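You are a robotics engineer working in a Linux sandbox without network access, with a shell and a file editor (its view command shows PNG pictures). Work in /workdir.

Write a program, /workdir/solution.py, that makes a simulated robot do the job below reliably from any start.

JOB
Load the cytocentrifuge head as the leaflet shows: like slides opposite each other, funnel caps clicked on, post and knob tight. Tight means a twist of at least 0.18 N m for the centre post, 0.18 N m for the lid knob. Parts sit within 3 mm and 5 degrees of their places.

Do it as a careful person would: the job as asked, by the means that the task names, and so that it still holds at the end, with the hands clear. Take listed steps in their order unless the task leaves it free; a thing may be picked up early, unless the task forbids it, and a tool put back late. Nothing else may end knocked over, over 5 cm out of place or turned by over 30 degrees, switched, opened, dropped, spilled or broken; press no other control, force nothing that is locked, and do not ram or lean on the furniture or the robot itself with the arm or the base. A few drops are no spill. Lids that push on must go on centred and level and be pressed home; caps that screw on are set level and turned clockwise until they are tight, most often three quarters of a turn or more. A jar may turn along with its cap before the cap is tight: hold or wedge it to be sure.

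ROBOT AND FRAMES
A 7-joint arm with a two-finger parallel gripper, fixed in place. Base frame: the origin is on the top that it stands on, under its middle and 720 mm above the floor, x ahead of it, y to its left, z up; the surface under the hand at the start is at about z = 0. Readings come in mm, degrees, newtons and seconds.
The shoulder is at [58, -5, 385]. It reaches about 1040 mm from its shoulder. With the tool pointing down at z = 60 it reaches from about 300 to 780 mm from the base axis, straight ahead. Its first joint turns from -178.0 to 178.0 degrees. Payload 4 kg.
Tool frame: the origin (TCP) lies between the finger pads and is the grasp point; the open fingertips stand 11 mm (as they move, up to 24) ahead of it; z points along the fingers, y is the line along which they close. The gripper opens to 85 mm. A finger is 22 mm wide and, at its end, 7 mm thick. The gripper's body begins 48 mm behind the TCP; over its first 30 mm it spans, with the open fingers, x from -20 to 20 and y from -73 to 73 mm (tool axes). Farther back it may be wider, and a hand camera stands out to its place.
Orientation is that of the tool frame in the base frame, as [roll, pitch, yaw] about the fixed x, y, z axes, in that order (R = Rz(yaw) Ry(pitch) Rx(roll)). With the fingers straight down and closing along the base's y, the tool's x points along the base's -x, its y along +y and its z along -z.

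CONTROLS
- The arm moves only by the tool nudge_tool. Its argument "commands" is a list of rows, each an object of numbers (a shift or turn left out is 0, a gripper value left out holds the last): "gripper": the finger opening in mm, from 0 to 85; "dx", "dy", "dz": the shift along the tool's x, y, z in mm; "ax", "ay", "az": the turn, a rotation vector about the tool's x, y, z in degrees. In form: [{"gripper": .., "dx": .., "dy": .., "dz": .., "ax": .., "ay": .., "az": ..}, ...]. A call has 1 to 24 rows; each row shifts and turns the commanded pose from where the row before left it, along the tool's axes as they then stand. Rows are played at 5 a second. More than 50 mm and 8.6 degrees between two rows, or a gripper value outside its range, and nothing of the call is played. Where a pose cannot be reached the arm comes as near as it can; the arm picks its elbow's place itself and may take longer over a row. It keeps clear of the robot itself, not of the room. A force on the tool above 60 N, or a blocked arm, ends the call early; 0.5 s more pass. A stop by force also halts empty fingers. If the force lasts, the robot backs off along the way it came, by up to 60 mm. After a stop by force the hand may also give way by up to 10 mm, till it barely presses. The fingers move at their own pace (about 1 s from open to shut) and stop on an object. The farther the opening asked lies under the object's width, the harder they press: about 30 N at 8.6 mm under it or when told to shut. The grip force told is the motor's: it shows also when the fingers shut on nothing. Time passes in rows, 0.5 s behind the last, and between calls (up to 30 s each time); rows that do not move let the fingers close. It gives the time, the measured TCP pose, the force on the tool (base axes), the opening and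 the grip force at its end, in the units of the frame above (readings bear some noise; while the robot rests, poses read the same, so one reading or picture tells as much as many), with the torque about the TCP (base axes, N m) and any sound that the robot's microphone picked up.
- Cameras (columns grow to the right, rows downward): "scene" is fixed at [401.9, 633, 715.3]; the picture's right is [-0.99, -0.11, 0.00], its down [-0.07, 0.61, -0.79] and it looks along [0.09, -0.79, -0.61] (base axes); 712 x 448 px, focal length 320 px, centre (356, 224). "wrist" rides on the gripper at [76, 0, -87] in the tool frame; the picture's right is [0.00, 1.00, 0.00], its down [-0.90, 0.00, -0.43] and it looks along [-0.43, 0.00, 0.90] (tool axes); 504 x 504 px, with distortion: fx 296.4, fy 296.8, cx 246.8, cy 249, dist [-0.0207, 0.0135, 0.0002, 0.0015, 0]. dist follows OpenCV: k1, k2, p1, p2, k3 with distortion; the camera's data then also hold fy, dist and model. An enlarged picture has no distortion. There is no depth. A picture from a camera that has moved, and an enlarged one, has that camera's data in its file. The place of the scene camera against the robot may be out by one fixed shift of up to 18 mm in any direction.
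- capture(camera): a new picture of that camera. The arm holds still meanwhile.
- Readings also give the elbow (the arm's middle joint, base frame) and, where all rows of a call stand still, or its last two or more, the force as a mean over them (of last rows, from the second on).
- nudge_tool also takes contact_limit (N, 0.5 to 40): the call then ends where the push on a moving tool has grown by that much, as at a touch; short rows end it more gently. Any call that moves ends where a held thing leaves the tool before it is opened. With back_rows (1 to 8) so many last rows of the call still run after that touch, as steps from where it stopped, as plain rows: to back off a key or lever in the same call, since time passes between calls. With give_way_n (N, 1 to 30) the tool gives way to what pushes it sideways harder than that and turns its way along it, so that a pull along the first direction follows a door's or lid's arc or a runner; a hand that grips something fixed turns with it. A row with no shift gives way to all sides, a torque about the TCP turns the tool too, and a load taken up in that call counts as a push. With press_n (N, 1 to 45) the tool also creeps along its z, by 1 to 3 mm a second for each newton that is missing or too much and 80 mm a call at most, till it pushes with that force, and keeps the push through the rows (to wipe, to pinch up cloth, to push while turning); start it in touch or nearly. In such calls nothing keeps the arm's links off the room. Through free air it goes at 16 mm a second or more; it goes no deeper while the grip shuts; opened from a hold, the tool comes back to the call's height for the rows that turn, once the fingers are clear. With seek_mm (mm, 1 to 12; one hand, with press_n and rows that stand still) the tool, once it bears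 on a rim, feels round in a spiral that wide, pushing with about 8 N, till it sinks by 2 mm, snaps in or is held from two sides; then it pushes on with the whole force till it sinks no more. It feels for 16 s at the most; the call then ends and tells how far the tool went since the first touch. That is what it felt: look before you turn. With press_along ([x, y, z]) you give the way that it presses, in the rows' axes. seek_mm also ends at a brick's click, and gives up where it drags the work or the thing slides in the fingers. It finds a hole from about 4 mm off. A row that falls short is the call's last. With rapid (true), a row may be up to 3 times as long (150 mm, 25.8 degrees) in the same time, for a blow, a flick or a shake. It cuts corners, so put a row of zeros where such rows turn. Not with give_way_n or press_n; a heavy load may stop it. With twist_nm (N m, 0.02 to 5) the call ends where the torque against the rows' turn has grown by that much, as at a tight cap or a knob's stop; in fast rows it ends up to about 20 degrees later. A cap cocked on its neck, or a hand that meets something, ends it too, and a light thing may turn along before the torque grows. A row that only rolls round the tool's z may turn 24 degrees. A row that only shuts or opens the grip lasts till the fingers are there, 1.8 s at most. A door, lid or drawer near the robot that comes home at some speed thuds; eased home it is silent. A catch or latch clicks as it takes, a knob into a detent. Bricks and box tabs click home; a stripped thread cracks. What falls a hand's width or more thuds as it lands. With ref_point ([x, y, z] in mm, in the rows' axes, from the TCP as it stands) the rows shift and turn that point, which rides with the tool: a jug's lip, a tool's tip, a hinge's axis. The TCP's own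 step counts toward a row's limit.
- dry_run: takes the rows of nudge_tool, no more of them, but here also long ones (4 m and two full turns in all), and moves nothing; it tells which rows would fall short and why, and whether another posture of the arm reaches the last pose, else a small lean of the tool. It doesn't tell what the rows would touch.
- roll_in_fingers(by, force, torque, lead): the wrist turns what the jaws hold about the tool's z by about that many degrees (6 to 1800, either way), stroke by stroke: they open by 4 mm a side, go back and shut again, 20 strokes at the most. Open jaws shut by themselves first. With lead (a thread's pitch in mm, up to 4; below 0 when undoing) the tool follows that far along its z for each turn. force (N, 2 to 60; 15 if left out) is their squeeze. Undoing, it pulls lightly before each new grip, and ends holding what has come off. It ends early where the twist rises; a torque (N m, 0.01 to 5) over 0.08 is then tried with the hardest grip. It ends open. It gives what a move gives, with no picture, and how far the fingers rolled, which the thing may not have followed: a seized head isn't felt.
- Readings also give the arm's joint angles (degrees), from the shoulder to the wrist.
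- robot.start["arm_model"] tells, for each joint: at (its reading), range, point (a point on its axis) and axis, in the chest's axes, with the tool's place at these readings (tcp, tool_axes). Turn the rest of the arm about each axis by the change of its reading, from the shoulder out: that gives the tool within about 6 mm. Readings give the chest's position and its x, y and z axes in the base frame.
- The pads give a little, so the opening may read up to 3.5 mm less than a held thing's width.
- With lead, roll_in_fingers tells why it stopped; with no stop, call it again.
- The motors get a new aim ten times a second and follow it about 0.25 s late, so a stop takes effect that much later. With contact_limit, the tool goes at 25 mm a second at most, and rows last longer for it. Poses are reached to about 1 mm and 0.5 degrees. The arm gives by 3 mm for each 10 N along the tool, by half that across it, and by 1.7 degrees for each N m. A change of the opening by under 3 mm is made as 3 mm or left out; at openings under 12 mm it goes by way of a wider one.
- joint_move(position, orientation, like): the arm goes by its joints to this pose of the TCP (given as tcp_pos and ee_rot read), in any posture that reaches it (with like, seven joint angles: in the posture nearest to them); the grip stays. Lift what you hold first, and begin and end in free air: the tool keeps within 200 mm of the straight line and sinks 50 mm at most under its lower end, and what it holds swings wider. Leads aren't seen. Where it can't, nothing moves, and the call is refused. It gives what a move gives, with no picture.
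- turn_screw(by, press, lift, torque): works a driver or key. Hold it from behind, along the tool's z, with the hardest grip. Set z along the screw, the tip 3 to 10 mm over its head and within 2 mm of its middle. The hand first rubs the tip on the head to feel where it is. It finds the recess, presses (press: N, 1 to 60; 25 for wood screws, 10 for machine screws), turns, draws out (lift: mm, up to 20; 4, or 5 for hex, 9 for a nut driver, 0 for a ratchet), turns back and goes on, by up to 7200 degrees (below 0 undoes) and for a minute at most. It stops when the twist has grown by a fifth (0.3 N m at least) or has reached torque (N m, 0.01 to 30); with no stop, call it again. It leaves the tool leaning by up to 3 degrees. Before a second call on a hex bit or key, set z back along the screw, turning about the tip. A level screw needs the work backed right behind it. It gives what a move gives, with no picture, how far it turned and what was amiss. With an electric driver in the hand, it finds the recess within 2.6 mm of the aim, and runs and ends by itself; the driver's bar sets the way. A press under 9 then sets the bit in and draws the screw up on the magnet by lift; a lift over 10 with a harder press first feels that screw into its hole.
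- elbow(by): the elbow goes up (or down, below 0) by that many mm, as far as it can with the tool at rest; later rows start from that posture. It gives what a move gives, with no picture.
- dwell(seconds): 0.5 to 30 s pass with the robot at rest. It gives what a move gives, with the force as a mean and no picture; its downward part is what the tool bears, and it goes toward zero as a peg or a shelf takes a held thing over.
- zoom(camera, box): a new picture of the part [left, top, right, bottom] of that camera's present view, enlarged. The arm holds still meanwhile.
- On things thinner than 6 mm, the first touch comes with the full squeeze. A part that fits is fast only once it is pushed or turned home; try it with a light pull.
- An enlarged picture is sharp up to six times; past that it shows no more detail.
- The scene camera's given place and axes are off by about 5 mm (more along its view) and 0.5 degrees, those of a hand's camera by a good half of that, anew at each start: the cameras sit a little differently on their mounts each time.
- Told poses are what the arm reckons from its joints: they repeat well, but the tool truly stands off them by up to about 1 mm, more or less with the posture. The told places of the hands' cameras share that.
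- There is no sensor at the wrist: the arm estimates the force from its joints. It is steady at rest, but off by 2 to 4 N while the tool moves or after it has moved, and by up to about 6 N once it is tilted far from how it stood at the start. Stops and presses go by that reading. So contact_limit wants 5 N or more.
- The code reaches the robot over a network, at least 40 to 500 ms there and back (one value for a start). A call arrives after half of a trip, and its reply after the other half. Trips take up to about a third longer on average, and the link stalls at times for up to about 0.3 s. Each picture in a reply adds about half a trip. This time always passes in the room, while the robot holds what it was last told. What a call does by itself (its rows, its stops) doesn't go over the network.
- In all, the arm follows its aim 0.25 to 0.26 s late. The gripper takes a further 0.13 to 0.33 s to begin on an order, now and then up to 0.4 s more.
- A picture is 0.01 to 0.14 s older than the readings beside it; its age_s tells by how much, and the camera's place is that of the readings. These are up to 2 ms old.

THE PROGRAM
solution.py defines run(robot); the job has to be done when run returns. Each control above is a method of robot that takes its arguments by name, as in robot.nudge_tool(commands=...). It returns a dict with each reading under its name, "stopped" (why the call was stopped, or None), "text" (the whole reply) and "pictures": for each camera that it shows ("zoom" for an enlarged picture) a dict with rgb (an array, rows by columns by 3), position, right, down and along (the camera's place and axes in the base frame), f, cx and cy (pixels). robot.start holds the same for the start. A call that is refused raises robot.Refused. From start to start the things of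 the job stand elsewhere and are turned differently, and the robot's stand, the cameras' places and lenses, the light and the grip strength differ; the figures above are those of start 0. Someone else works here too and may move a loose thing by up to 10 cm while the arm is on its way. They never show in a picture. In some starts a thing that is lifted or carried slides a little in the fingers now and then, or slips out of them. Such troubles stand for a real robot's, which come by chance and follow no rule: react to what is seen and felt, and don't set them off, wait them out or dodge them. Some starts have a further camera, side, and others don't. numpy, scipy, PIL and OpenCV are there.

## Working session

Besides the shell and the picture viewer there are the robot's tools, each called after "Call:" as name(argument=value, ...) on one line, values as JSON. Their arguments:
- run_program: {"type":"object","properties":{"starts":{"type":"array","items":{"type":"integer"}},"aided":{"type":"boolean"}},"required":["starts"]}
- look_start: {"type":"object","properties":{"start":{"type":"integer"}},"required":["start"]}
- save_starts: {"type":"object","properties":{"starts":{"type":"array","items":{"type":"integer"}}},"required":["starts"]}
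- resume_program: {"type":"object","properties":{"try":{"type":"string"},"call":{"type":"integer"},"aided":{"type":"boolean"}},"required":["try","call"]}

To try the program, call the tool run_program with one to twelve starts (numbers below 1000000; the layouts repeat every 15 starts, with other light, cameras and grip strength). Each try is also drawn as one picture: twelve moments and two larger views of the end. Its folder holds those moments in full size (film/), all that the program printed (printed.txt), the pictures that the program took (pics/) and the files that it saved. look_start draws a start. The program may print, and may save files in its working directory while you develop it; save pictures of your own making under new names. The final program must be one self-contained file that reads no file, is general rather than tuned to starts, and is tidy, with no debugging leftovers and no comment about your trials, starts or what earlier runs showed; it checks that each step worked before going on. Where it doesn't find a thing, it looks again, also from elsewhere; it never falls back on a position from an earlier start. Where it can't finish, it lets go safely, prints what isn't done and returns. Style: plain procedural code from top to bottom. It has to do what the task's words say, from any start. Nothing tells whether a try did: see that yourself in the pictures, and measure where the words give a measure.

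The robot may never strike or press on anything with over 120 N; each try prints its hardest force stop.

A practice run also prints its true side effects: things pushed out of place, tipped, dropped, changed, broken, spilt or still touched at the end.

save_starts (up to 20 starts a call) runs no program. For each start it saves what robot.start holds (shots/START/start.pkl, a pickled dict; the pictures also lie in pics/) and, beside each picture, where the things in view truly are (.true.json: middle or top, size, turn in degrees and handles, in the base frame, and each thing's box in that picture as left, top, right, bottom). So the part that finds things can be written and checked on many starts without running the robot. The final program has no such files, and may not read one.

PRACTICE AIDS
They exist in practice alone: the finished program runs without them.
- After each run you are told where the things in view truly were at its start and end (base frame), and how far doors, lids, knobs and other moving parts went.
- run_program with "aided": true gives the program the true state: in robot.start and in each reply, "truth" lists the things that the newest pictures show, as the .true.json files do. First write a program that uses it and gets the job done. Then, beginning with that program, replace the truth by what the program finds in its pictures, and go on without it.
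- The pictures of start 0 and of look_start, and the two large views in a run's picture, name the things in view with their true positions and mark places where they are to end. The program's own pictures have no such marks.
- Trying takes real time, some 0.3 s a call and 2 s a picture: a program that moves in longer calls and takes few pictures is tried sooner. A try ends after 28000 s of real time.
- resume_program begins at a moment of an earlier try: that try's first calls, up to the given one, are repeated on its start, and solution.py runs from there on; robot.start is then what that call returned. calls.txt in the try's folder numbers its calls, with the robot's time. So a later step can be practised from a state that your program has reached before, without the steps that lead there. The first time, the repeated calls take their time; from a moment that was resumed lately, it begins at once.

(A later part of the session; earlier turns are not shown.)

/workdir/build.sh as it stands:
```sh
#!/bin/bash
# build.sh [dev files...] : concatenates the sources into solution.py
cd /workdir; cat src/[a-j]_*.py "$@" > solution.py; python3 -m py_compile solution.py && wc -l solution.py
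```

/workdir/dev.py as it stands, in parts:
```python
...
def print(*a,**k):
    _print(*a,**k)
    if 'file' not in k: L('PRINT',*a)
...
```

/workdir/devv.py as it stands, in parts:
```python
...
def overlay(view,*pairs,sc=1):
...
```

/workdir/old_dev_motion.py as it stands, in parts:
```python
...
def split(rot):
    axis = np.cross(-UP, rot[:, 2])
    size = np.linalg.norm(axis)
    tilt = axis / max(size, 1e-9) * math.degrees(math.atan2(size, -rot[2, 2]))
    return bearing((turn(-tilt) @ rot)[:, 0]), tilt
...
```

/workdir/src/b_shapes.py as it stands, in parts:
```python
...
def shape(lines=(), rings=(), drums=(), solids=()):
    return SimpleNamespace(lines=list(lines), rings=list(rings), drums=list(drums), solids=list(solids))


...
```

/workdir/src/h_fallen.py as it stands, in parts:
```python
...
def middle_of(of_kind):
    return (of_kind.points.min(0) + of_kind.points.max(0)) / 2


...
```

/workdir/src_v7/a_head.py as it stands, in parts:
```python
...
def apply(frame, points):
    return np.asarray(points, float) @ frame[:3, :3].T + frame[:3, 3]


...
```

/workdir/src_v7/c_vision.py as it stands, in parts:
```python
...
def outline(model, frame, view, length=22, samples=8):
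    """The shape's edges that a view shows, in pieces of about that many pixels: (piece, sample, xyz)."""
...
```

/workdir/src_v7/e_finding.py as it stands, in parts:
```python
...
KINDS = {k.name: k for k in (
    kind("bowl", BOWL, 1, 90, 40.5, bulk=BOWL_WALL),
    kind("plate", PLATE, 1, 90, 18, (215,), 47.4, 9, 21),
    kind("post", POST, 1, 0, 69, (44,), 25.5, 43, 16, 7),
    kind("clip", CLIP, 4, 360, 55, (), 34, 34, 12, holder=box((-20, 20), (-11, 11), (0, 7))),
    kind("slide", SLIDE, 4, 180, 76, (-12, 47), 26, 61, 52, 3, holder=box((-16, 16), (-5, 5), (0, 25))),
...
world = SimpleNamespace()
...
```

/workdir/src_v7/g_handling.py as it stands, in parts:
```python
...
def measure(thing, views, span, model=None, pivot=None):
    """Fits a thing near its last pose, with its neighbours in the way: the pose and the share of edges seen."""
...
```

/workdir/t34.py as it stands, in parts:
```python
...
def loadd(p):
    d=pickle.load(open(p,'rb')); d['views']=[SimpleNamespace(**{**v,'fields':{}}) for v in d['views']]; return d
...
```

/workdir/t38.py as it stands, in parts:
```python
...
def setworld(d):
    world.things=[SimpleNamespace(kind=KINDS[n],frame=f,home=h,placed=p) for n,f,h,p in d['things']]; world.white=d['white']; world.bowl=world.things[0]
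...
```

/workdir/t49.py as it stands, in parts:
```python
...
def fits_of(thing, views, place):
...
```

Call:
run_program(starts=[70,71,72,73,74,75,76,77,78,79])

```text
start 70: the program ran to its end; ended at 1153 s after 499 calls; force stops 0; side effects: none; picture: runs/038_start70/film.png
truly, at the start (base frame, mm): rotor bowl middle [518.0, -55.0, 26.0], turned 133.0 degrees; carrier plate middle [318.0, 100.0, 16.0], turned 132.0 degrees; slide clip middle [499.0, 184.0, 33.0], turned 132.0 degrees; cell slide middle [453.0, 142.0, 42.0], turned 132.0 degrees; sample funnel middle [914.0, -230.0, 37.0], turned 136.0 degrees; slide clip middle [452.0, 235.0, 33.0], turned 132.0 degrees; cell slide middle [359.0, 245.0, 42.0], turned 132.0 degrees; sample funnel middle [864.0, -182.0, 37.0], turned 136.0 degrees; slide clip middle [405.0, 287.0, 33.0], turned 132.0 degrees; cell slide middle [406.0, 194.0, 42.0], turned 132.0 degrees; sample funnel middle [814.0, -133.0, 37.0], turned 136.0 degrees; slide clip middle [357.0, 339.0, 33.0], turned 132.0 degrees; cell slide middle [312.0, 297.0, 42.0], turned 132.0 degrees; sample funnel middle [764.0, -84.0, 37.0], turned 136.0 degrees; rotor lid middle [739.0, -317.0, 52.0], turned 136.0 degrees; funnel cap middle [698.0, -138.0, 10.0], turned 136.0 degrees
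truly, at the end (base frame, mm): rotor bowl middle [518.0, -56.0, 26.0], turned 133.0 degrees; carrier plate middle [518.0, -56.0, 24.0], turned 132.0 degrees; slide clip middle [471.0, -3.0, 47.0], turned 42.0 degrees; cell slide middle [569.0, -111.0, 62.0], turned -138.0 degrees; sample funnel middle [482.0, -15.0, 57.0], turned 42.0 degrees; slide clip middle [467.0, -103.0, 47.0], turned 132.0 degrees; cell slide middle [463.0, -106.0, 62.0], turned 132.0 degrees; sample funnel middle [479.0, -93.0, 57.0], turned 132.0 degrees; slide clip middle [566.0, -108.0, 47.0], turned -138.0 degrees; cell slide middle [468.0, 0.0, 62.0], turned 42.0 degrees; sample funnel middle [559.0, -20.0, 57.0], turned -48.0 degrees; slide clip middle [571.0, -8.0, 47.0], turned -48.0 degrees; cell slide middle [574.0, -6.0, 62.0], turned -48.0 degrees; sample funnel middle [555.0, -96.0, 57.0], turned -138.0 degrees; rotor lid middle [518.0, -56.0, 80.0], turned 156.0 degrees; funnel cap middle [486.0, -19.0, 87.0], turned 102.0 degrees
the cap is not where it was
the head is loaded
real 1460 s

start 71: the program ran to its end; ended at 1188 s after 493 calls; force stops 0; side effects: none; picture: runs/038_start71/film.png
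truly, at the start (base frame, mm): rotor bowl middle [559.0, -7.0, 26.0], turned 135.0 degrees; carrier plate middle [361.0, 118.0, 16.0], turned 138.0 degrees; slide clip middle [533.0, 219.0, 33.0], turned 138.0 degrees; cell slide middle [492.0, 173.0, 42.0], turned 138.0 degrees; sample funnel middle [958.0, -182.0, 37.0], turned 142.0 degrees; slide clip middle [481.0, 266.0, 33.0], turned 138.0 degrees; cell slide middle [387.0, 267.0, 42.0], turned 138.0 degrees; sample funnel middle [902.0, -140.0, 37.0], turned 142.0 degrees; slide clip middle [429.0, 313.0, 33.0], turned 138.0 degrees; cell slide middle [439.0, 220.0, 42.0], turned 138.0 degrees; sample funnel middle [847.0, -97.0, 37.0], turned 142.0 degrees; slide clip middle [377.0, 360.0, 33.0], turned 138.0 degrees; cell slide middle [335.0, 313.0, 42.0], turned 138.0 degrees; sample funnel middle [791.0, -54.0, 37.0], turned 142.0 degrees; rotor lid middle [794.0, -289.0, 52.0], turned 142.0 degrees; funnel cap middle [732.0, -115.0, 10.0], turned 142.0 degrees
truly, at the end (base frame, mm): rotor bowl middle [559.0, -7.0, 26.0], turned 135.0 degrees; carrier plate middle [559.0, -7.0, 24.0], turned 135.0 degrees; slide clip middle [509.0, 42.0, 47.0], turned 46.0 degrees; cell slide middle [613.0, -59.0, 62.0], turned -135.0 degrees; sample funnel middle [521.0, -46.0, 57.0], turned 135.0 degrees; slide clip middle [510.0, -57.0, 47.0], turned 135.0 degrees; cell slide middle [612.0, 46.0, 62.0], turned -45.0 degrees; sample funnel middle [521.0, 32.0, 57.0], turned 46.0 degrees; slide clip middle [609.0, 43.0, 47.0], turned -45.0 degrees; cell slide middle [507.0, 44.0, 62.0], turned 46.0 degrees; sample funnel middle [598.0, 31.0, 57.0], turned -45.0 degrees; slide clip middle [610.0, -56.0, 47.0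], turned -135.0 degrees; cell slide middle [507.0, -61.0, 62.0], turned 135.0 degrees; sample funnel middle [599.0, -45.0, 57.0], turned -135.0 degrees; rotor lid middle [559.0, -7.0, 80.0], turned 171.0 degrees; funnel cap middle [525.0, 28.0, 87.0], turned 104.0 degrees
the head is loaded
real 1470 s

start 72: the program ran to its end; ended at 1050 s after 470 calls; force stops 0; side effects: none; picture: runs/038_start72/film.png
truly, at the start (base frame, mm): rotor bowl middle [523.0, -42.0, 26.0], turned 135.0 degrees; carrier plate middle [303.0, 92.0, 16.0], turned 129.0 degrees; slide clip middle [488.0, 164.0, 33.0], turned 129.0 degrees; cell slide middle [440.0, 125.0, 42.0], turned 129.0 degrees; sample funnel middle [899.0, -249.0, 37.0], turned 129.0 degrees; slide clip middle [445.0, 219.0, 33.0], turned 129.0 degrees; cell slide middle [353.0, 234.0, 42.0], turned 129.0 degrees; sample funnel middle [855.0, -194.0, 37.0], turned 129.0 degrees; slide clip middle [401.0, 273.0, 33.0], turned 129.0 degrees; cell slide middle [396.0, 180.0, 42.0], turned 129.0 degrees; sample funnel middle [811.0, -140.0, 37.0], turned 129.0 degrees; slide clip middle [357.0, 328.0, 33.0], turned 129.0 degrees; cell slide middle [309.0, 289.0, 42.0], turned 129.0 degrees; sample funnel middle [767.0, -85.0, 37.0], turned 129.0 degrees; rotor lid middle [715.0, -314.0, 52.0], turned 129.0 degrees; funnel cap middle [695.0, -131.0, 10.0], turned 129.0 degrees
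truly, at the end (base frame, mm): rotor bowl middle [523.0, -42.0, 26.0], turned 135.0 degrees; carrier plate middle [524.0, -42.0, 24.0], turned 135.0 degrees; slide clip middle [475.0, 8.0, 47.0], turned 45.0 degrees; cell slide middle [577.0, -95.0, 62.0], turned -135.0 degrees; sample funnel middle [486.0, -3.0, 57.0], turned 45.0 degrees; slide clip middle [574.0, 7.0, 47.0], turned -46.0 degrees; cell slide middle [471.0, -94.0, 62.0], turned 135.0 degrees; sample funnel middle [563.0, -4.0, 57.0], turned -46.0 degrees; slide clip middle [573.0, -92.0, 47.0], turned -135.0 degrees; cell slide middle [472.0, 12.0, 62.0], turned 45.0 degrees; sample funnel middle [562.0, -80.0, 57.0], turned -135.0 degrees; slide clip middle [474.0, -91.0, 47.0], turned 135.0 degrees; cell slide middle [576.0, 9.0, 62.0], turned -46.0 degrees; sample funnel middle [485.0, -81.0, 57.0], turned 135.0 degrees; rotor lid middle [524.0, -42.0, 80.0], turned 149.0 degrees; funnel cap middle [490.0, -7.0, 87.0], turned 89.0 degrees
the head is loaded
real 1369 s

start 73: the program ran to its end; ended at 1087 s after 451 calls; force stops 0; side effects: none; picture: runs/038_start73/film.png
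truly, at the start (base frame, mm): rotor bowl middle [528.0, -30.0, 26.0], turned 138.0 degrees; carrier plate middle [303.0, 83.0, 16.0], turned 134.0 degrees; slide clip middle [482.0, 171.0, 33.0], turned 134.0 degrees; cell slide middle [437.0, 128.0, 42.0], turned 134.0 degrees; sample funnel middle [904.0, -245.0, 37.0], turned 131.0 degrees; slide clip middle [433.0, 222.0, 33.0], turned 134.0 degrees; cell slide middle [340.0, 230.0, 42.0], turned 134.0 degrees; sample funnel middle [859.0, -192.0, 37.0], turned 131.0 degrees; slide clip middle [385.0, 272.0, 33.0], turned 134.0 degrees; cell slide middle [388.0, 179.0, 42.0], turned 134.0 degrees; sample funnel middle [813.0, -139.0, 37.0], turned 131.0 degrees; slide clip middle [336.0, 323.0, 33.0], turned 134.0 degrees; cell slide middle [292.0, 280.0, 42.0], turned 134.0 degrees; sample funnel middle [768.0, -86.0, 37.0], turned 131.0 degrees; rotor lid middle [722.0, -315.0, 52.0], turned 131.0 degrees; funnel cap middle [697.0, -133.0, 10.0], turned 131.0 degrees
truly, at the end (base frame, mm): rotor bowl middle [528.0, -30.0, 26.0], turned 138.0 degrees; carrier plate middle [529.0, -30.0, 24.0], turned 138.0 degrees; slide clip middle [476.0, 17.0, 47.0], turned 48.0 degrees; cell slide middle [480.0, -86.0, 62.0], turned 138.0 degrees; sample funnel middle [488.0, 7.0, 57.0], turned 48.0 degrees; slide clip middle [482.0, -83.0, 47.0], turned 138.0 degrees; cell slide middle [473.0, 19.0, 62.0], turned 48.0 degrees; sample funnel middle [565.0, 10.0, 57.0], turned -41.0 degrees; slide clip middle [581.0, -77.0, 47.0], turned -132.0 degrees; cell slide middle [578.0, 26.0, 62.0], turned -41.0 degrees; sample funnel middle [569.0, -66.0, 57.0], turned -132.0 degrees; slide clip middle [575.0, 22.0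, 47.0], turned -41.0 degrees; cell slide middle [584.0, -79.0, 62.0], turned -132.0 degrees; sample funnel middle [493.0, -71.0, 57.0], turned 138.0 degrees; rotor lid middle [529.0, -30.0, 80.0], turned 164.0 degrees; funnel cap middle [493.0, 3.0, 87.0], turned 103.0 degrees
the head is loaded
real 1376 s

start 74: the program ran to its end; ended at 1461 s after 614 calls; force stops 0; side effects: none; picture: runs/038_start74/film.png
truly, at the start (base frame, mm): rotor bowl middle [523.0, -51.0, 26.0], turned 132.0 degrees; carrier plate middle [316.0, 92.0, 16.0], turned 133.0 degrees; slide clip middle [496.0, 177.0, 33.0], turned 133.0 degrees; cell slide middle [450.0, 135.0, 42.0], turned 133.0 degrees; sample funnel middle [905.0, -230.0, 37.0], turned 134.0 degrees; slide clip middle [448.0, 228.0, 33.0], turned 133.0 degrees; cell slide middle [355.0, 238.0, 42.0], turned 133.0 degrees; sample funnel middle [857.0, -179.0, 37.0], turned 134.0 degrees; slide clip middle [401.0, 280.0, 33.0], turned 133.0 degrees; cell slide middle [403.0, 186.0, 42.0], turned 133.0 degrees; sample funnel middle [809.0, -128.0, 37.0], turned 134.0 degrees; slide clip middle [353.0, 331.0, 33.0], turned 133.0 degrees; cell slide middle [308.0, 289.0, 42.0], turned 133.0 degrees; sample funnel middle [761.0, -78.0, 37.0], turned 134.0 degrees; rotor lid middle [727.0, -310.0, 52.0], turned 134.0 degrees; funnel cap middle [693.0, -129.0, 10.0], turned 134.0 degrees
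truly, at the end (base frame, mm): rotor bowl middle [523.0, -51.0, 26.0], turned 132.0 degrees; carrier plate middle [524.0, -51.0, 24.0], turned 132.0 degrees; slide clip middle [477.0, 1.0, 47.0], turned 42.0 degrees; cell slide middle [573.0, -107.0, 62.0], turned -138.0 degrees; slide clip middle [471.0, -98.0, 47.0], turned 132.0 degrees; cell slide middle [469.0, -100.0, 62.0], turned 132.0 degrees; sample funnel middle [565.0, -15.0, 57.0], turned -48.0 degrees; slide clip middle [571.0, -103.0, 47.0], turned -138.0 degrees; cell slide middle [473.0, 4.0, 62.0], turned 42.0 degrees; sample funnel middle [560.0, -91.0, 57.0], turned -138.0 degrees; slide clip middle [576.0, -4.0, 47.0], turned -48.0 degrees; cell slide middle [579.0, -1.0, 62.0], turned -48.0 degrees; sample funnel middle [483.0, -87.0, 57.0], turned 132.0 degrees; rotor lid middle [524.0, -51.0, 80.0], turned 161.0 degrees; funnel cap middle [491.0, -14.0, 87.0], turned 101.0 degrees; funnel cap middle [487.0, -83.0, 87.0], turned -163.0 degrees
the knob has slipped out of the fingers
the fallen knob is not to be found
not done: knob
real 1599 s

start 75: the program ran to its end; ended at 2888 s after 805 calls; force stops 0; side effects: none; picture: runs/038_start75/film.png
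truly, at the start (base frame, mm): rotor bowl middle [550.0, -19.0, 26.0], turned 136.0 degrees; carrier plate middle [312.0, 75.0, 16.0], turned 135.0 degrees; slide clip middle [489.0, 166.0, 33.0], turned 135.0 degrees; cell slide middle [445.0, 123.0, 42.0], turned 135.0 degrees; sample funnel middle [899.0, -206.0, 37.0], turned 139.0 degrees; slide clip middle [440.0, 216.0, 33.0], turned 135.0 degrees; cell slide middle [347.0, 222.0, 42.0], turned 135.0 degrees; sample funnel middle [846.0, -160.0, 37.0], turned 139.0 degrees; slide clip middle [391.0, 266.0, 33.0], turned 135.0 degrees; cell slide middle [396.0, 172.0, 42.0], turned 135.0 degrees; sample funnel middle [793.0, -114.0, 37.0], turned 139.0 degrees; slide clip middle [342.0, 316.0, 33.0], turned 135.0 degrees; cell slide middle [298.0, 272.0, 42.0], turned 135.0 degrees; sample funnel middle [740.0, -68.0, 37.0], turned 139.0 degrees; rotor lid middle [729.0, -302.0, 52.0], turned 139.0 degrees; funnel cap middle [677.0, -125.0, 10.0], turned 139.0 degrees
truly, at the end (base frame, mm): rotor bowl middle [550.0, -19.0, 26.0], turned 136.0 degrees; carrier plate middle [551.0, -19.0, 24.0], turned 137.0 degrees; slide clip middle [500.0, 29.0, 47.0], turned 47.0 degrees; cell slide middle [445.0, 123.0, 42.0], turned 135.0 degrees; sample funnel middle [899.0, -206.0, 37.0], turned 139.0 degrees; slide clip middle [426.0, 202.0, 18.0], turned 135.0 degrees; cell slide middle [347.0, 222.0, 42.0], turned 135.0 degrees; sample funnel middle [846.0, -160.0, 37.0], turned 139.0 degrees; slide clip middle [391.0, 266.0, 33.0], turned 135.0 degrees; cell slide middle [396.0, 172.0, 42.0], turned 135.0 degrees; sample funnel middle [793.0, -114.0, 37.0], turned 139.0 degrees; slide clip middle [342.0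, 316.0, 33.0], turned 135.0 degrees; cell slide middle [298.0, 272.0, 42.0], turned 135.0 degrees; sample funnel middle [740.0, -68.0, 37.0], turned 139.0 degrees; rotor lid middle [729.0, -302.0, 52.0], turned 139.0 degrees; funnel cap middle [677.0, -125.0, 10.0], turned 139.0 degrees
the clip has slipped out of the fingers
the fallen clip is not to be found
not done: clips, slides, funnels, caps, lid, knob
real 2717 s

start 76: the program ran to its end; ended at 1134 s after 466 calls; force stops 0; side effects: none; picture: runs/038_start76/film.png
truly, at the start (base frame, mm): rotor bowl middle [556.0, -9.0, 26.0], turned 140.0 degrees; carrier plate middle [357.0, 124.0, 16.0], turned 136.0 degrees; slide clip middle [532.0, 218.0, 33.0], turned 136.0 degrees; cell slide middle [489.0, 174.0, 42.0], turned 136.0 degrees; sample funnel middle [934.0, -197.0, 37.0], turned 132.0 degrees; slide clip middle [482.0, 267.0, 33.0], turned 136.0 degrees; cell slide middle [389.0, 271.0, 42.0], turned 136.0 degrees; sample funnel middle [887.0, -145.0, 37.0], turned 132.0 degrees; slide clip middle [432.0, 316.0, 33.0], turned 136.0 degrees; cell slide middle [439.0, 223.0, 42.0], turned 136.0 degrees; sample funnel middle [840.0, -93.0, 37.0], turned 132.0 degrees; slide clip middle [382.0, 365.0, 33.0], turned 136.0 degrees; cell slide middle [339.0, 320.0, 42.0], turned 136.0 degrees; sample funnel middle [793.0, -42.0, 37.0], turned 132.0 degrees; rotor lid middle [754.0, -273.0, 52.0], turned 132.0 degrees; funnel cap middle [724.0, -91.0, 10.0], turned 132.0 degrees
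truly, at the end (base frame, mm): rotor bowl middle [556.0, -9.0, 26.0], turned 140.0 degrees; carrier plate middle [557.0, -9.0, 24.0], turned 140.0 degrees; slide clip middle [503.0, 36.0, 47.0], turned 50.0 degrees; cell slide middle [509.0, -66.0, 62.0], turned 140.0 degrees; sample funnel middle [522.0, -51.0, 57.0], turned 140.0 degrees; slide clip middle [512.0, -63.0, 47.0], turned 140.0 degrees; cell slide middle [614.0, -57.0, 62.0], turned -130.0 degrees; sample funnel middle [516.0, 26.0, 57.0], turned 50.0 degrees; slide clip middle [602.0, 45.0, 47.0], turned -40.0 degrees; cell slide middle [605.0, 48.0, 62.0], turned -40.0 degrees; sample funnel middle [593.0, 32.0, 57.0], turned -40.0 degrees; slide clip middle [611.0, -54.0, 47.0], turned -130.0 degrees; cell slide middle [500.0, 39.0, 62.0], turned 50.0 degrees; sample funnel middle [599.0, -44.0, 57.0], turned -130.0 degrees; rotor lid middle [557.0, -9.0, 80.0], turned 161.0 degrees; funnel cap middle [520.0, 23.0, 87.0], turned 108.0 degrees
the head is loaded
real 1436 s

start 77: the program ran to its end; ended at 1189 s after 464 calls; force stops 0; side effects: none; picture: runs/038_start77/film.png
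truly, at the start (base frame, mm): rotor bowl middle [523.0, -42.0, 26.0], turned 135.0 degrees; carrier plate middle [312.0, 87.0, 16.0], turned 131.0 degrees; slide clip middle [495.0, 166.0, 33.0], turned 131.0 degrees; cell slide middle [448.0, 125.0, 42.0], turned 131.0 degrees; sample funnel middle [901.0, -230.0, 37.0], turned 132.0 degrees; slide clip middle [449.0, 219.0, 33.0], turned 131.0 degrees; cell slide middle [356.0, 231.0, 42.0], turned 131.0 degrees; sample funnel middle [854.0, -178.0, 37.0], turned 132.0 degrees; slide clip middle [403.0, 272.0, 33.0], turned 131.0 degrees; cell slide middle [402.0, 178.0, 42.0], turned 131.0 degrees; sample funnel middle [808.0, -126.0, 37.0], turned 132.0 degrees; slide clip middle [357.0, 325.0, 33.0], turned 131.0 degrees; cell slide middle [311.0, 284.0, 42.0], turned 131.0 degrees; sample funnel middle [761.0, -74.0, 37.0], turned 132.0 degrees; rotor lid middle [721.0, -305.0, 52.0], turned 132.0 degrees; funnel cap middle [691.0, -123.0, 10.0], turned 132.0 degrees
truly, at the end (base frame, mm): rotor bowl middle [523.0, -42.0, 26.0], turned 135.0 degrees; carrier plate middle [524.0, -42.0, 24.0], turned 134.0 degrees; slide clip middle [475.0, 8.0, 47.0], turned 44.0 degrees; cell slide middle [471.0, -94.0, 62.0], turned 134.0 degrees; sample funnel middle [486.0, -3.0, 57.0], turned 44.0 degrees; slide clip middle [474.0, -91.0, 47.0], turned 134.0 degrees; cell slide middle [472.0, 11.0, 62.0], turned 44.0 degrees; sample funnel middle [563.0, -5.0, 57.0], turned -45.0 degrees; slide clip middle [573.0, -92.0, 47.0], turned -136.0 degrees; cell slide middle [577.0, 9.0, 62.0], turned -45.0 degrees; sample funnel middle [562.0, -80.0, 57.0], turned -136.0 degrees; slide clip middle [574.0, 7.0, 47.0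], turned -45.0 degrees; cell slide middle [575.0, -95.0, 62.0], turned -136.0 degrees; sample funnel middle [485.0, -80.0, 57.0], turned 134.0 degrees; rotor lid middle [523.0, -43.0, 80.0], turned 156.0 degrees; funnel cap middle [490.0, -7.0, 87.0], turned 101.0 degrees
the head is loaded
real 1492 s

start 78: the program ran to its end; ended at 1112 s after 468 calls; force stops 0; side effects: none; picture: runs/038_start78/film.png
truly, at the start (base frame, mm): rotor bowl middle [581.0, 14.0, 26.0], turned 136.0 degrees; carrier plate middle [353.0, 131.0, 16.0], turned 131.0 degrees; slide clip middle [535.0, 212.0, 33.0], turned 131.0 degrees; cell slide middle [488.0, 171.0, 42.0], turned 131.0 degrees; sample funnel middle [937.0, -159.0, 37.0], turned 137.0 degrees; slide clip middle [489.0, 264.0, 33.0], turned 131.0 degrees; cell slide middle [396.0, 276.0, 42.0], turned 131.0 degrees; sample funnel middle [886.0, -112.0, 37.0], turned 137.0 degrees; slide clip middle [442.0, 317.0, 33.0], turned 131.0 degrees; cell slide middle [442.0, 223.0, 42.0], turned 131.0 degrees; sample funnel middle [834.0, -65.0, 37.0], turned 137.0 degrees; slide clip middle [396.0, 369.0, 33.0], turned 131.0 degrees; cell slide middle [349.0, 328.0, 42.0], turned 131.0 degrees; sample funnel middle [783.0, -17.0, 37.0], turned 137.0 degrees; rotor lid middle [765.0, -251.0, 52.0], turned 137.0 degrees; funnel cap middle [718.0, -73.0, 10.0], turned 137.0 degrees
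truly, at the end (base frame, mm): rotor bowl middle [581.0, 14.0, 26.0], turned 136.0 degrees; carrier plate middle [581.0, 14.0, 24.0], turned 135.0 degrees; slide clip middle [532.0, -36.0, 47.0], turned 135.0 degrees; cell slide middle [634.0, -39.0, 62.0], turned -135.0 degrees; sample funnel middle [543.0, -25.0, 57.0], turned 135.0 degrees; slide clip middle [531.0, 64.0, 47.0], turned 45.0 degrees; cell slide middle [529.0, -38.0, 62.0], turned 135.0 degrees; sample funnel middle [543.0, 53.0, 57.0], turned 45.0 degrees; slide clip middle [631.0, 64.0, 47.0], turned -45.0 degrees; cell slide middle [528.0, 67.0, 62.0], turned 45.0 degrees; sample funnel middle [620.0, 52.0, 57.0], turned -45.0 degrees; slide clip middle [631.0, -35.0, 47.0], turned -135.0 degrees; cell slide middle [634.0, 67.0, 62.0], turned -45.0 degrees; sample funnel middle [620.0, -24.0, 57.0], turned -135.0 degrees; rotor lid middle [582.0, 14.0, 80.0], turned 162.0 degrees; funnel cap middle [547.0, -21.0, 87.0], turned -168.0 degrees
the head is loaded
real 1410 s

start 79: the program ran to its end; ended at 985 s after 432 calls; force stops 0; side effects: none; picture: runs/038_start79/film.png
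truly, at the start (base frame, mm): rotor bowl middle [450.0, -27.0, 26.0], turned 40.0 degrees; carrier plate middle [580.0, 177.0, 16.0], turned 45.0 degrees; slide clip middle [672.0, 0.0, 33.0], turned 45.0 degrees; cell slide middle [628.0, 44.0, 42.0], turned 45.0 degrees; sample funnel middle [288.0, -411.0, 37.0], turned 44.0 degrees; slide clip middle [721.0, 49.0, 33.0], turned 45.0 degrees; cell slide middle [727.0, 143.0, 42.0], turned 45.0 degrees; sample funnel middle [338.0, -362.0, 37.0], turned 44.0 degrees; slide clip middle [771.0, 99.0, 33.0], turned 45.0 degrees; cell slide middle [677.0, 93.0, 42.0], turned 45.0 degrees; sample funnel middle [388.0, -313.0, 37.0], turned 44.0 degrees; slide clip middle [820.0, 148.0, 33.0], turned 45.0 degrees; cell slide middle [776.0, 192.0, 42.0], turned 45.0 degrees; sample funnel middle [438.0, -264.0, 37.0], turned 44.0 degrees; rotor lid middle [205.0, -234.0, 52.0], turned 44.0 degrees; funnel cap middle [386.0, -197.0, 10.0], turned 44.0 degrees
truly, at the end (base frame, mm): rotor bowl middle [450.0, -27.0, 26.0], turned 40.0 degrees; carrier plate middle [450.0, -27.0, 24.0], turned 40.0 degrees; slide clip middle [503.0, 18.0, 47.0], turned -49.0 degrees; cell slide middle [506.0, 19.0, 62.0], turned -49.0 degrees; sample funnel middle [485.0, -68.0, 57.0], turned -140.0 degrees; slide clip middle [495.0, -81.0, 47.0], turned -140.0 degrees; cell slide middle [402.0, 29.0, 62.0], turned 40.0 degrees; sample funnel middle [408.0, -62.0, 57.0], turned 130.0 degrees; slide clip middle [405.0, 27.0, 47.0], turned 40.0 degrees; cell slide middle [392.0, -75.0, 62.0], turned 130.0 degrees; sample funnel middle [415.0, 15.0, 57.0], turned 40.0 degrees; slide clip middle [395.0, -72.0, 47.0], turned 130.0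 degrees; cell slide middle [498.0, -84.0, 62.0], turned -140.0 degrees; sample funnel middle [492.0, 7.0, 57.0], turned -49.0 degrees; rotor lid middle [451.0, -27.0, 80.0], turned 100.0 degrees; funnel cap middle [412.0, -59.0, 87.0], turned 114.0 degrees
the head is loaded
real 1314 s
```

```bash
cd /workdir && for s in 74 75; do grep -B5 -A22 "has slipped" runs/038_start$s/log.txt | sed 's/ F \[[^]]*\] Tz [-0-9.]*//; s/{.contact_limit.: \([0-9]*\)}/cl\1/; s/ J \[[^]]*\]//' | cut -c1-170 | head -16; grep LIES runs/038_start$s/log.txt | awk '{printf "%s%s%s%s%s ", $3,$5,$6,$7,$8}'; echo; done; python3 -c "
import cv2,numpy as np,glob
a=cv2.imread(sorted(glob.glob('runs/038_start74/film/*.png'))[-1]); b=cv2.imread(sorted(glob.glob('runs/038_start75/film/*.png'))[-1]); print(a.shape)
cv2.imwrite('v/a.png',np.hstack([a,cv2.resize(b,a.shape[1::-1])]))"
```

```text
446 nudge_tool 5 cl12 t1042/1295 [247.3 234.5  34.6] op 52.4 0.0 
447 nudge_tool 3  t1045/1297 [247.3 234.5  34.8] op 34.0 44.6 
448 nudge_tool 4  t1046/1299 [247.7 233.6  49.1] op 34.0 44.9 
449 nudge_tool 4  t1048/1300 [247.7 233.6  70. ] op 34.0 44.4 
450 nudge_tool 22  t1051/1303 [368.6 109.9 200.7] op 0.0 31.5 stopped in row 12: the held thing left the tool; the commanded pose is now the measured one heard: thud
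450 PRINT the knob has slipped out of the fingers
451 nudge_tool 8  t1054/1305 [352.  103.7 340.4] op 0.0 31.8 
453 nudge_tool 16  t1058/1309 [373.6  94.  340.3] op 0.0 31.9 
455 nudge_tool 24  t1064/1313 [362.5 124.9 340. ] op 0.0 31.5 
456 nudge_tool 3  t1066/1314 [362.5 124.9 339.9] op 0.0 31.8 
458 nudge_tool 19  t1071/1319 [202.2 122.  340.3] op 0.0 31.6 
460 nudge_tool 17  t1076/1323 [217.9 114.3 338.8] op 0.0 31.5 
462 nudge_tool 24  t1082/1328 [198.4 138.4 339. ] op 0.0 31.1 
463 nudge_tool 4  t1083/1329 [197.5 138.8 339. ] op 0.0 31.8 
465 nudge_tool 20  t1090/1334 [208.2 139.3 171.9] op 85.3 0.1 
467 nudge_tool 19  t1095/1338 [210.2 111.8 174. ] op 85.3 0.1 
157[179.111.20.]False 158[197.125.20.]False 
179 TAKE clip (-90, 0, 0)
180 nudge_tool 5 cl12 t487/503 [438.9 216.5  60.3] op 52.1 0.1 
181 nudge_tool 3  t489/505 [439.2 216.2  60.2] op 34.0 39.8 
182 nudge_tool 4  t491/507 [439.5 215.9  74.5] op 34.0 39.6 
183 nudge_tool 4  t492/509 [439.  216.4  95.8] op 0.0 1.0 stopped in row 4: the held thing left the tool; the commanded pose is now the measured one
183 PRINT the clip has slipped out of the fingers
184 nudge_tool 11  t496/511 [425.4 208.7 339.7] op 0.0 32.1 
186 nudge_tool 16  t500/515 [446.6 201.8 339.8] op 0.0 32.2 
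188 nudge_tool 24  t506/520 [430.6 230.7 340.5] op 0.0 32.5 
189 nudge_tool 3  t508/521 [430.6 230.8 340.4] op 0.0 32.0 
191 nudge_tool 19  t523/539 [445.8 215.3 175.4] op 84.8 0.1 
193 nudge_tool 17  t528/543 [434.1 183.4 175.8] op 84.8 0.0 
195 nudge_tool 24  t534/547 [415.9 215.8 189.9] op 84.8 0.1 
196 nudge_tool 6  t536/548 [412.8 220.4 175.1] op 84.8 0.1 
197 LIES 71 clip [427. 204.  20.] False  0.25
198 nudge_tool 18  t552/568 [505.8 173.8 165.4] op 84.8 0.0 
71[427.204.20.]False 72[487.166.10.]False 73[511.183.10.]False 74[355.343.10.]False 75[323.346.10.]False 76[376.325.10.]False 77[517.269.10.]False 78[493.269.10.]False 79[465.283.20.]False 80[296.316.10.]False 81[272.292.10.]False 82[153.197.10.]False 83[327.-39.10.]False 84[442.119.30.]False 85[453.94.90.]False 86[493.164.10.]False 87[517.143.10.]False 88[479.49.90.]False 89[520.180.10.]False 90[530.155.20.]False 91[541.190.20.]False 92[224.465.10.]False 93[150.402.20.]False 94[238.287.30.]False 95[364.460.10.]False 96[406.425.30.]False 97[389.436.10.]False 98[347.-37.30.]False 99[371.-9.10.]False 100[497.-97.20.]False 101[743.-32.10.]False 102[708.-25.10.]False 103[634.28.10.]False 104[275.506.10.]False 105[331.450.10.]False 106[226.467.10.]False 107[317.-184.10.] 108[321.-48.10.]False 109[268.-153.30.] 110[656.-83.10.]False 111[681.-55.10.]False 112[579.-170.10.] 113[447.-291.10.] 114[430.-277.10.] 115[542.-242.10.] 116[766.-55.80.]False 117[854.-132.80.] 118[875.-149.90.] 119[797.3.30.]False 120[814.-18.30.]False 121[835.-18.10.]False 122[652.-344.50.] 123[704.-218.60.] 124[725.-200.60.] 125[915.-184.10.] 126[939.-184.10.] 127[978.-195.30.] 128[555.-433.10.] 129[670.-384.10.] 130[548.-395.30.] 131[905.-274.10.] 132[818.-253.70.] 133[846.-344.10.] 134[766.-437.10.] 135[696.-409.30.] 136[822.-300.30.] 
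(400, 640, 3)
```

View /workdir/v/a.png

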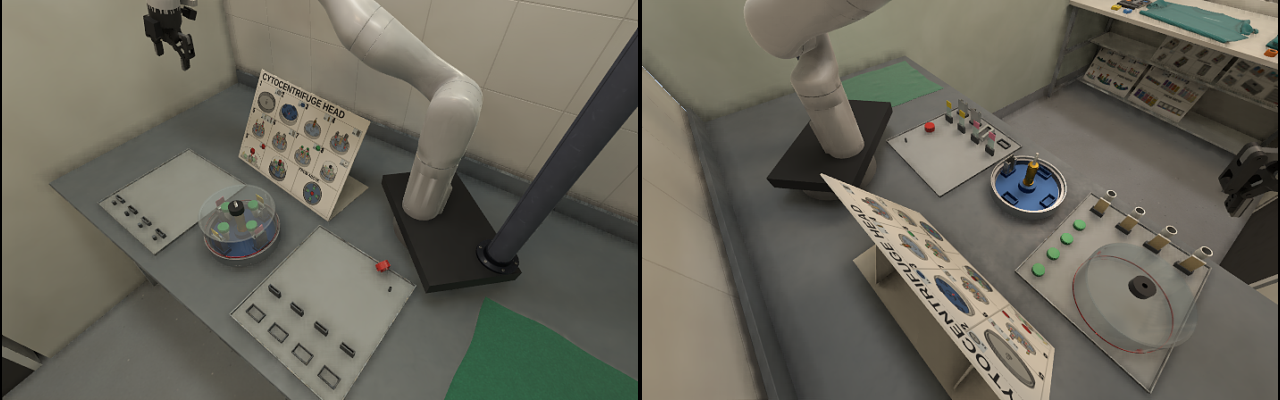

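```bash
cd /workdir && ./build.sh && cat > t54.py <<'EOF'
from t49 import *
ims=[]
for p in sys.argv[1:]:
    r,n=p.split(':'); d=loadd(f'runs/{r}/f{int(n):03d}.pkl'); setworld(d); k=KINDS[d['name']]
    for t in world.things: t.fallen=False
    t=SimpleNamespace(kind=k,frame=None)
    out,flips=fits_of(t,d['views'],d['place'])
    f=lambda r:'%s z%s %.2f(%.2f n%d) low%.1f'%(apply(r[1],middle_of(k)).round(),np.array2string(r[1][:3,2],precision=1,suppress_small=True),r[0],r[2],r[3],apply(r[1],k.points)[:,2].min())
    print(p,k.name,d['place'],'\n  ','\n   '.join(map(f,out)),flush=True)
    ims.append(np.hstack([overlay(v,k.model,out[0][1] if out else d['frame'],p,440) for v in d['views']]))
cv2.imwrite('v/a.png',np.vstack(ims)[:,:,::-1])
EOF
python3 t54.py 038_start74:157 038_start75:71
```

```text
1820 solution.py
038_start74:157 knob [179.07 111.2   20.  ] 
   [178. 112.  21.] z[ 0.2 -0.9  0.4] 0.66(0.72 n137) low3.3
   [178. 112.  21.] z[ 0.2 -0.9  0.4] 0.64(0.70 n137) low3.6
   [179. 107.  23.] z[-0.2  0.9 -0.3] 0.58(0.62 n144) low3.5
   [179. 108.  22.] z[0.1 0.7 0.7] 0.40(0.44 n140) low6.9
038_start75:71 clip [427.03 204.45  20.  ] 
   [425. 203.  18.] z[-0.7 -0.7 -0.2] 0.64(0.66 n349) low3.5
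   [426. 203.  18.] z[0.7 0.7 0.2] 0.53(0.55 n394) low3.5
   [427. 205.   2.] z[-0.7 -0.7 -0.2] 0.53(0.56 n190) low-10.7
   [425. 203.  18.] z[0.7 0.7 0.2] 0.52(0.54 n224) low3.3
```

View /workdir/v/a.png

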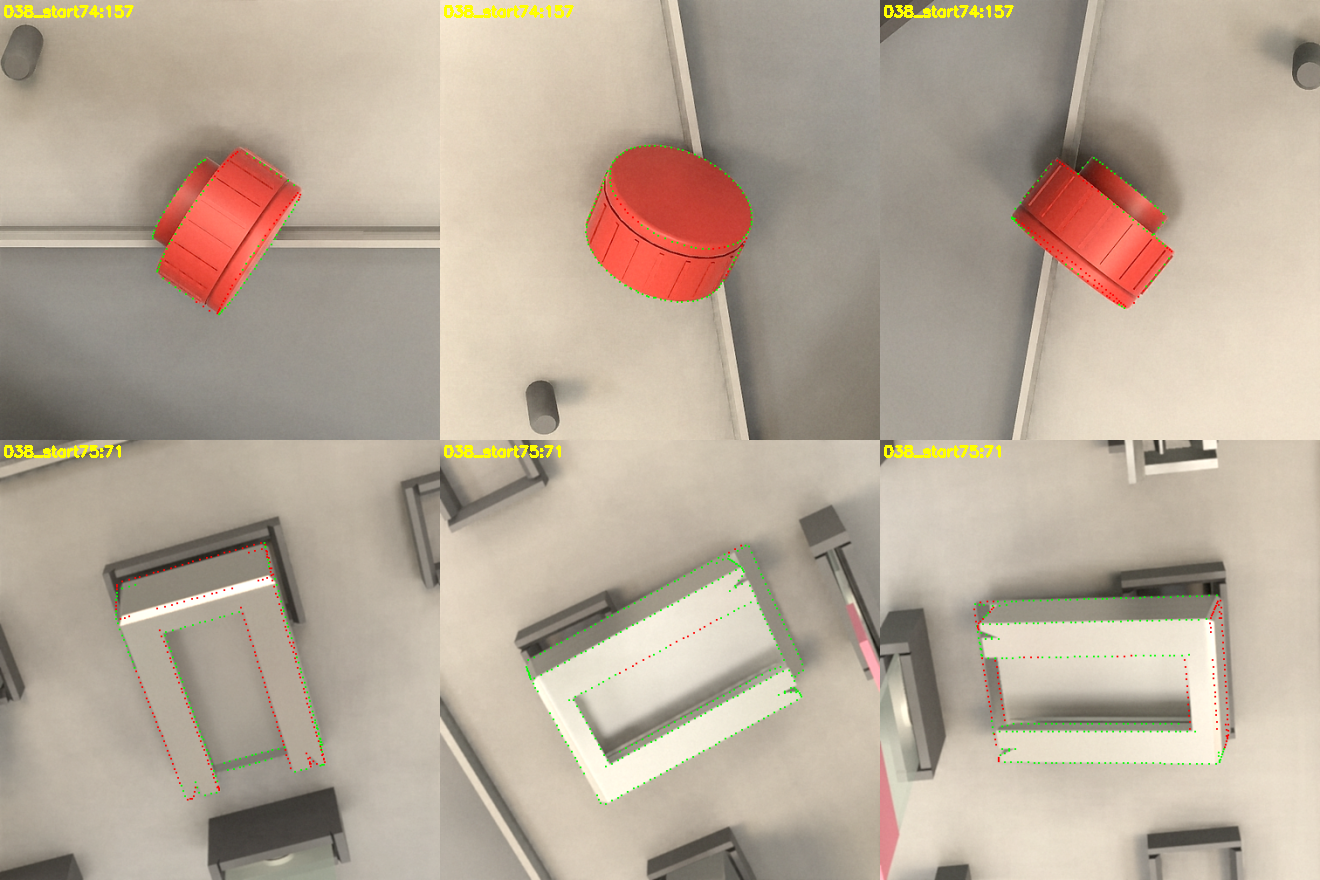

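```bash
cd /workdir && cat > t55.py <<'EOF'
from t49 import *
def perview(t,views,frame):
    k=t.kind; out=[]
    for v in views:
        t.frame=frame; out.append((measure(t,[v],(1,1,1,0,0,0),pivot=middle_of(k))[1],len(outline(k.model,frame,v))))
    s,n=np.array(out).T; return s@n/(n.sum()+12),s.min()
if __name__=='__main__':
  for p in sys.argv[1:]:
    r,n=p.split(':'); d=loadd(f'runs/{r}/f{int(n):03d}.pkl'); setworld(d); k=KINDS[d['name']]
    for t in world.things: t.fallen=False
    t=SimpleNamespace(kind=k,frame=None)
    out,flips=fits_of(t,d['views'],d['place'])
    al=sorted(out+flips,key=lambda r:-r[0]); keep=[]
    for r in al:
        if all(np.linalg.norm(r[1][:3,2]-o[1][:3,2])>0.3 or np.linalg.norm((r[1]-o[1])[:3,3])>4 or (k.period and np.linalg.norm(r[1][:3,1]-o[1][:3,1])>0.3) for o in keep): keep.append(r)
    f=lambda r:'z%s %.2f->%.2f(min %.2f) low%.0f'%(np.array2string(r[1][:3,2],precision=1,suppress_small=True),r[0],*perview(t,d['views'],r[1]),apply(r[1],k.points)[:,2].min())
    print(p,k.name,' | '.join(map(f,keep[:2])),flush=True)
EOF
(python3 t55.py 038_start74:157 038_start75:71 033_start4:119 033_start4:121 033_start4:125 033_start4:127 033_start2:42 033_start0:56 033_start0:37 033_start0:49 033_start2:35 034_start62:38 034_start62:55 033_start4:42 033_start4:69 038_start74:158 033_start2:50 > o1.txt 2>&1 &); python3 t55.py $(for n in 72 73 74 75 76 77 79 80 84 85 86 88 90 94 100 101 116 117; do echo 038_start75:$n; done) > o2.txt 2>&1; sleep 15; cat o1.txt o2.txt
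```

```text
038_start74:157 knob z[ 0.2 -0.9  0.4] 0.66->0.68(min 0.60) low3 | z[-0.2  0.9 -0.3] 0.58->0.59(min 0.55) low4
038_start75:71 clip z[-0.7 -0.7 -0.2] 0.64->0.84(min 0.76) low3 | z[-0.7 -0.7 -0.2] 0.54->0.74(min 0.72) low5
033_start4:119 cap z[ 0. -0. -1.] 0.71->0.72(min 0.59) low-0 | z[-0.1 -0.   1. ] 0.59->0.62(min 0.54) low0
033_start4:121 cap z[ 0.  1. -0.] 0.72->0.72(min 0.68) low4 | z[-0. -1. -0.] 0.68->0.74(min 0.73) low4
033_start4:125 cap z[ 0. -0. -1.] 0.76->0.85(min 0.90) low4 | z[-0.1  0.1  1. ] 0.74->0.77(min 0.78) low4
033_start4:127 cap z[-0. -1.  0.] 0.71->0.74(min 0.67) low4 | z[ 0.  1. -0.] 0.63->0.72(min 0.70) low4
033_start2:42 cap z[-1. -0. -0.] 0.72->0.74(min 0.62) low4 | z[ 1.  0. -0.] 0.66->0.72(min 0.73) low3
033_start0:56 cap z[-0.8  0.6 -0. ] 0.71->0.70(min 0.69) low4 | z[ 0.8 -0.6 -0. ] 0.64->0.68(min 0.55) low4
033_start0:37 knob z[ 0.5 -0.9  0.1] 0.66->0.74(min 0.72) low4 | z[-0.5  0.9 -0. ] 0.55->0.64(min 0.63) low4
033_start0:49 clip z[0. 0. 1.] 0.70->0.91(min 0.84) low26 | z[ 0.  0. -1.] 0.62->0.66(min 0.67) low26
033_start2:35 clip z[-0.7  0.7 -0. ] 0.77->0.81(min 0.84) low3 | z[ 0.7 -0.7 -0. ] 0.67->0.69(min 0.68) low3
034_start62:38 post z[-0.  0.  1.] 0.71->0.86(min 0.89) low4 | z[-0.  0. -1.] 0.47->0.50(min 0.51) low-19
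034_start62:55 clip z[ 0. -0.  1.] 0.74->0.92(min 0.93) low4 | z[ 0. -0. -1.] 0.71->0.79(min 0.81) low2
033_start4:42 clip z[0.7 0.7 0. ] 0.67->0.67(min 0.64) low-8 | z[-0.7 -0.7  0. ] 0.64->0.64(min 0.55) low-8
033_start4:69 clip z[-0.8 -0.7 -0. ] 0.66->0.67(min 0.67) low-7 | z[0.8 0.7 0. ] 0.57->0.63(min 0.60) low-8
038_start74:158 knob z[ 0.3 -0.9  0.4] 0.45->0.69(min 0.61) low3 | z[-0.2  0.9 -0.3] 0.43->0.51(min 0.55) low2
033_start2:50 funnel z[ 0.5  0.6 -0.6] 0.48->0.50(min 0.37) low-24 | z[-0.7 -0.4 -0.6] 0.45->0.45(min 0.32) low-30
038_start75:72 clip z[-0.7  0.7  0. ] 0.45->0.50(min 0.43) low-25 | z[ 0.7 -0.7 -0.1] 0.44->0.48(min 0.35) low-26
038_start75:73 clip z[ 0.7 -0.7 -0. ] 0.49->0.51(min 0.50) low-8 | z[-0.7  0.7 -0. ] 0.47->0.46(min 0.46) low-21
038_start75:74 clip z[ 0.7 -0.6 -0.4] 0.49->0.47(min 0.38) low-24 | z[-0.6  0.6  0.5] 0.43->0.45(min 0.34) low-25
038_start75:75 clip z[0.7 0.7 0. ] 0.53->0.59(min 0.57) low-10 | z[ 0.5  0.5 -0.7] 0.47->0.45(min 0.30) low-34
038_start75:76 clip z[ 0.1  0.  -1. ] 0.45->0.50(min 0.47) low-10 | z[ 0.7 -0.7 -0. ] 0.45->0.47(min 0.44) low7
038_start75:77 clip z[-0.7  0.7  0. ] 0.40->0.42(min 0.28) low-22 | z[ 0.4 -0.7 -0.6] 0.39->0.39(min 0.22) low-29
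038_start75:79 clip z[-0.6  0.6 -0.5] 0.41->0.42(min 0.33) low-22 | z[ 0.4 -0.7 -0.5] 0.38->0.41(min 0.27) low-23
038_start75:80 clip z[ 0.7  0.7 -0. ] 0.49->0.49(min 0.39) low-18 | z[-0.7 -0.7  0. ] 0.48->0.47(min 0.40) low-18
038_start75:84 clip z[-0.7  0.4 -0.6] 0.43->0.45(min 0.33) low-7 | z[ 0.2 -0.5 -0.8] 0.42->0.44(min 0.29) low-5
038_start75:85 clip z[-0.6 -0.7 -0.3] 0.48->0.47(min 0.29) low72 | z[0.6 0.7 0.3] 0.43->0.43(min 0.29) low72
038_start75:86 clip z[ 0.7 -0.7 -0. ] 0.43->0.42(min 0.39) low-8 | z[-0.7  0.7  0. ] 0.42->0.45(min 0.44) low-9
038_start75:88 clip z[-0.7 -0.7  0.1] 0.41->0.43(min 0.41) low61 | z[ 0.7  0.7 -0.1] 0.40->0.39(min 0.39) low62
038_start75:90 clip z[-0.7 -0.7  0. ] 0.54->0.57(min 0.51) low-8 | z[ 0.7  0.7 -0. ] 0.53->0.53(min 0.45) low-8
038_start75:94 clip z[ 0.6  0.5 -0.6] 0.45->0.46(min 0.29) low-21 | z[-0.7 -0.5 -0.5] 0.42->0.45(min 0.32) low-1
038_start75:100 clip z[ 0.6 -0.6 -0.6] 0.39->0.43(min 0.37) low-13 | z[-0.7  0.7  0.3] 0.39->0.42(min 0.42) low-1
038_start75:101 clip z[-0.8  0.6 -0.2] 0.59->0.60(min 0.37) low-28 | z[-0.8  0.6 -0. ] 0.55->0.58(min 0.51) low-11
038_start75:116 clip z[ 0.8 -0.6 -0. ] 0.50->0.52(min 0.46) low45 | z[ 0.8 -0.6  0. ] 0.47->0.51(min 0.42) low45
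038_start75:117 clip z[ 0.7 -0.7 -0.1] 0.45->0.46(min 0.26) low48 | z[-0.8  0.7  0.1] 0.44->0.46(min 0.39) low50
```

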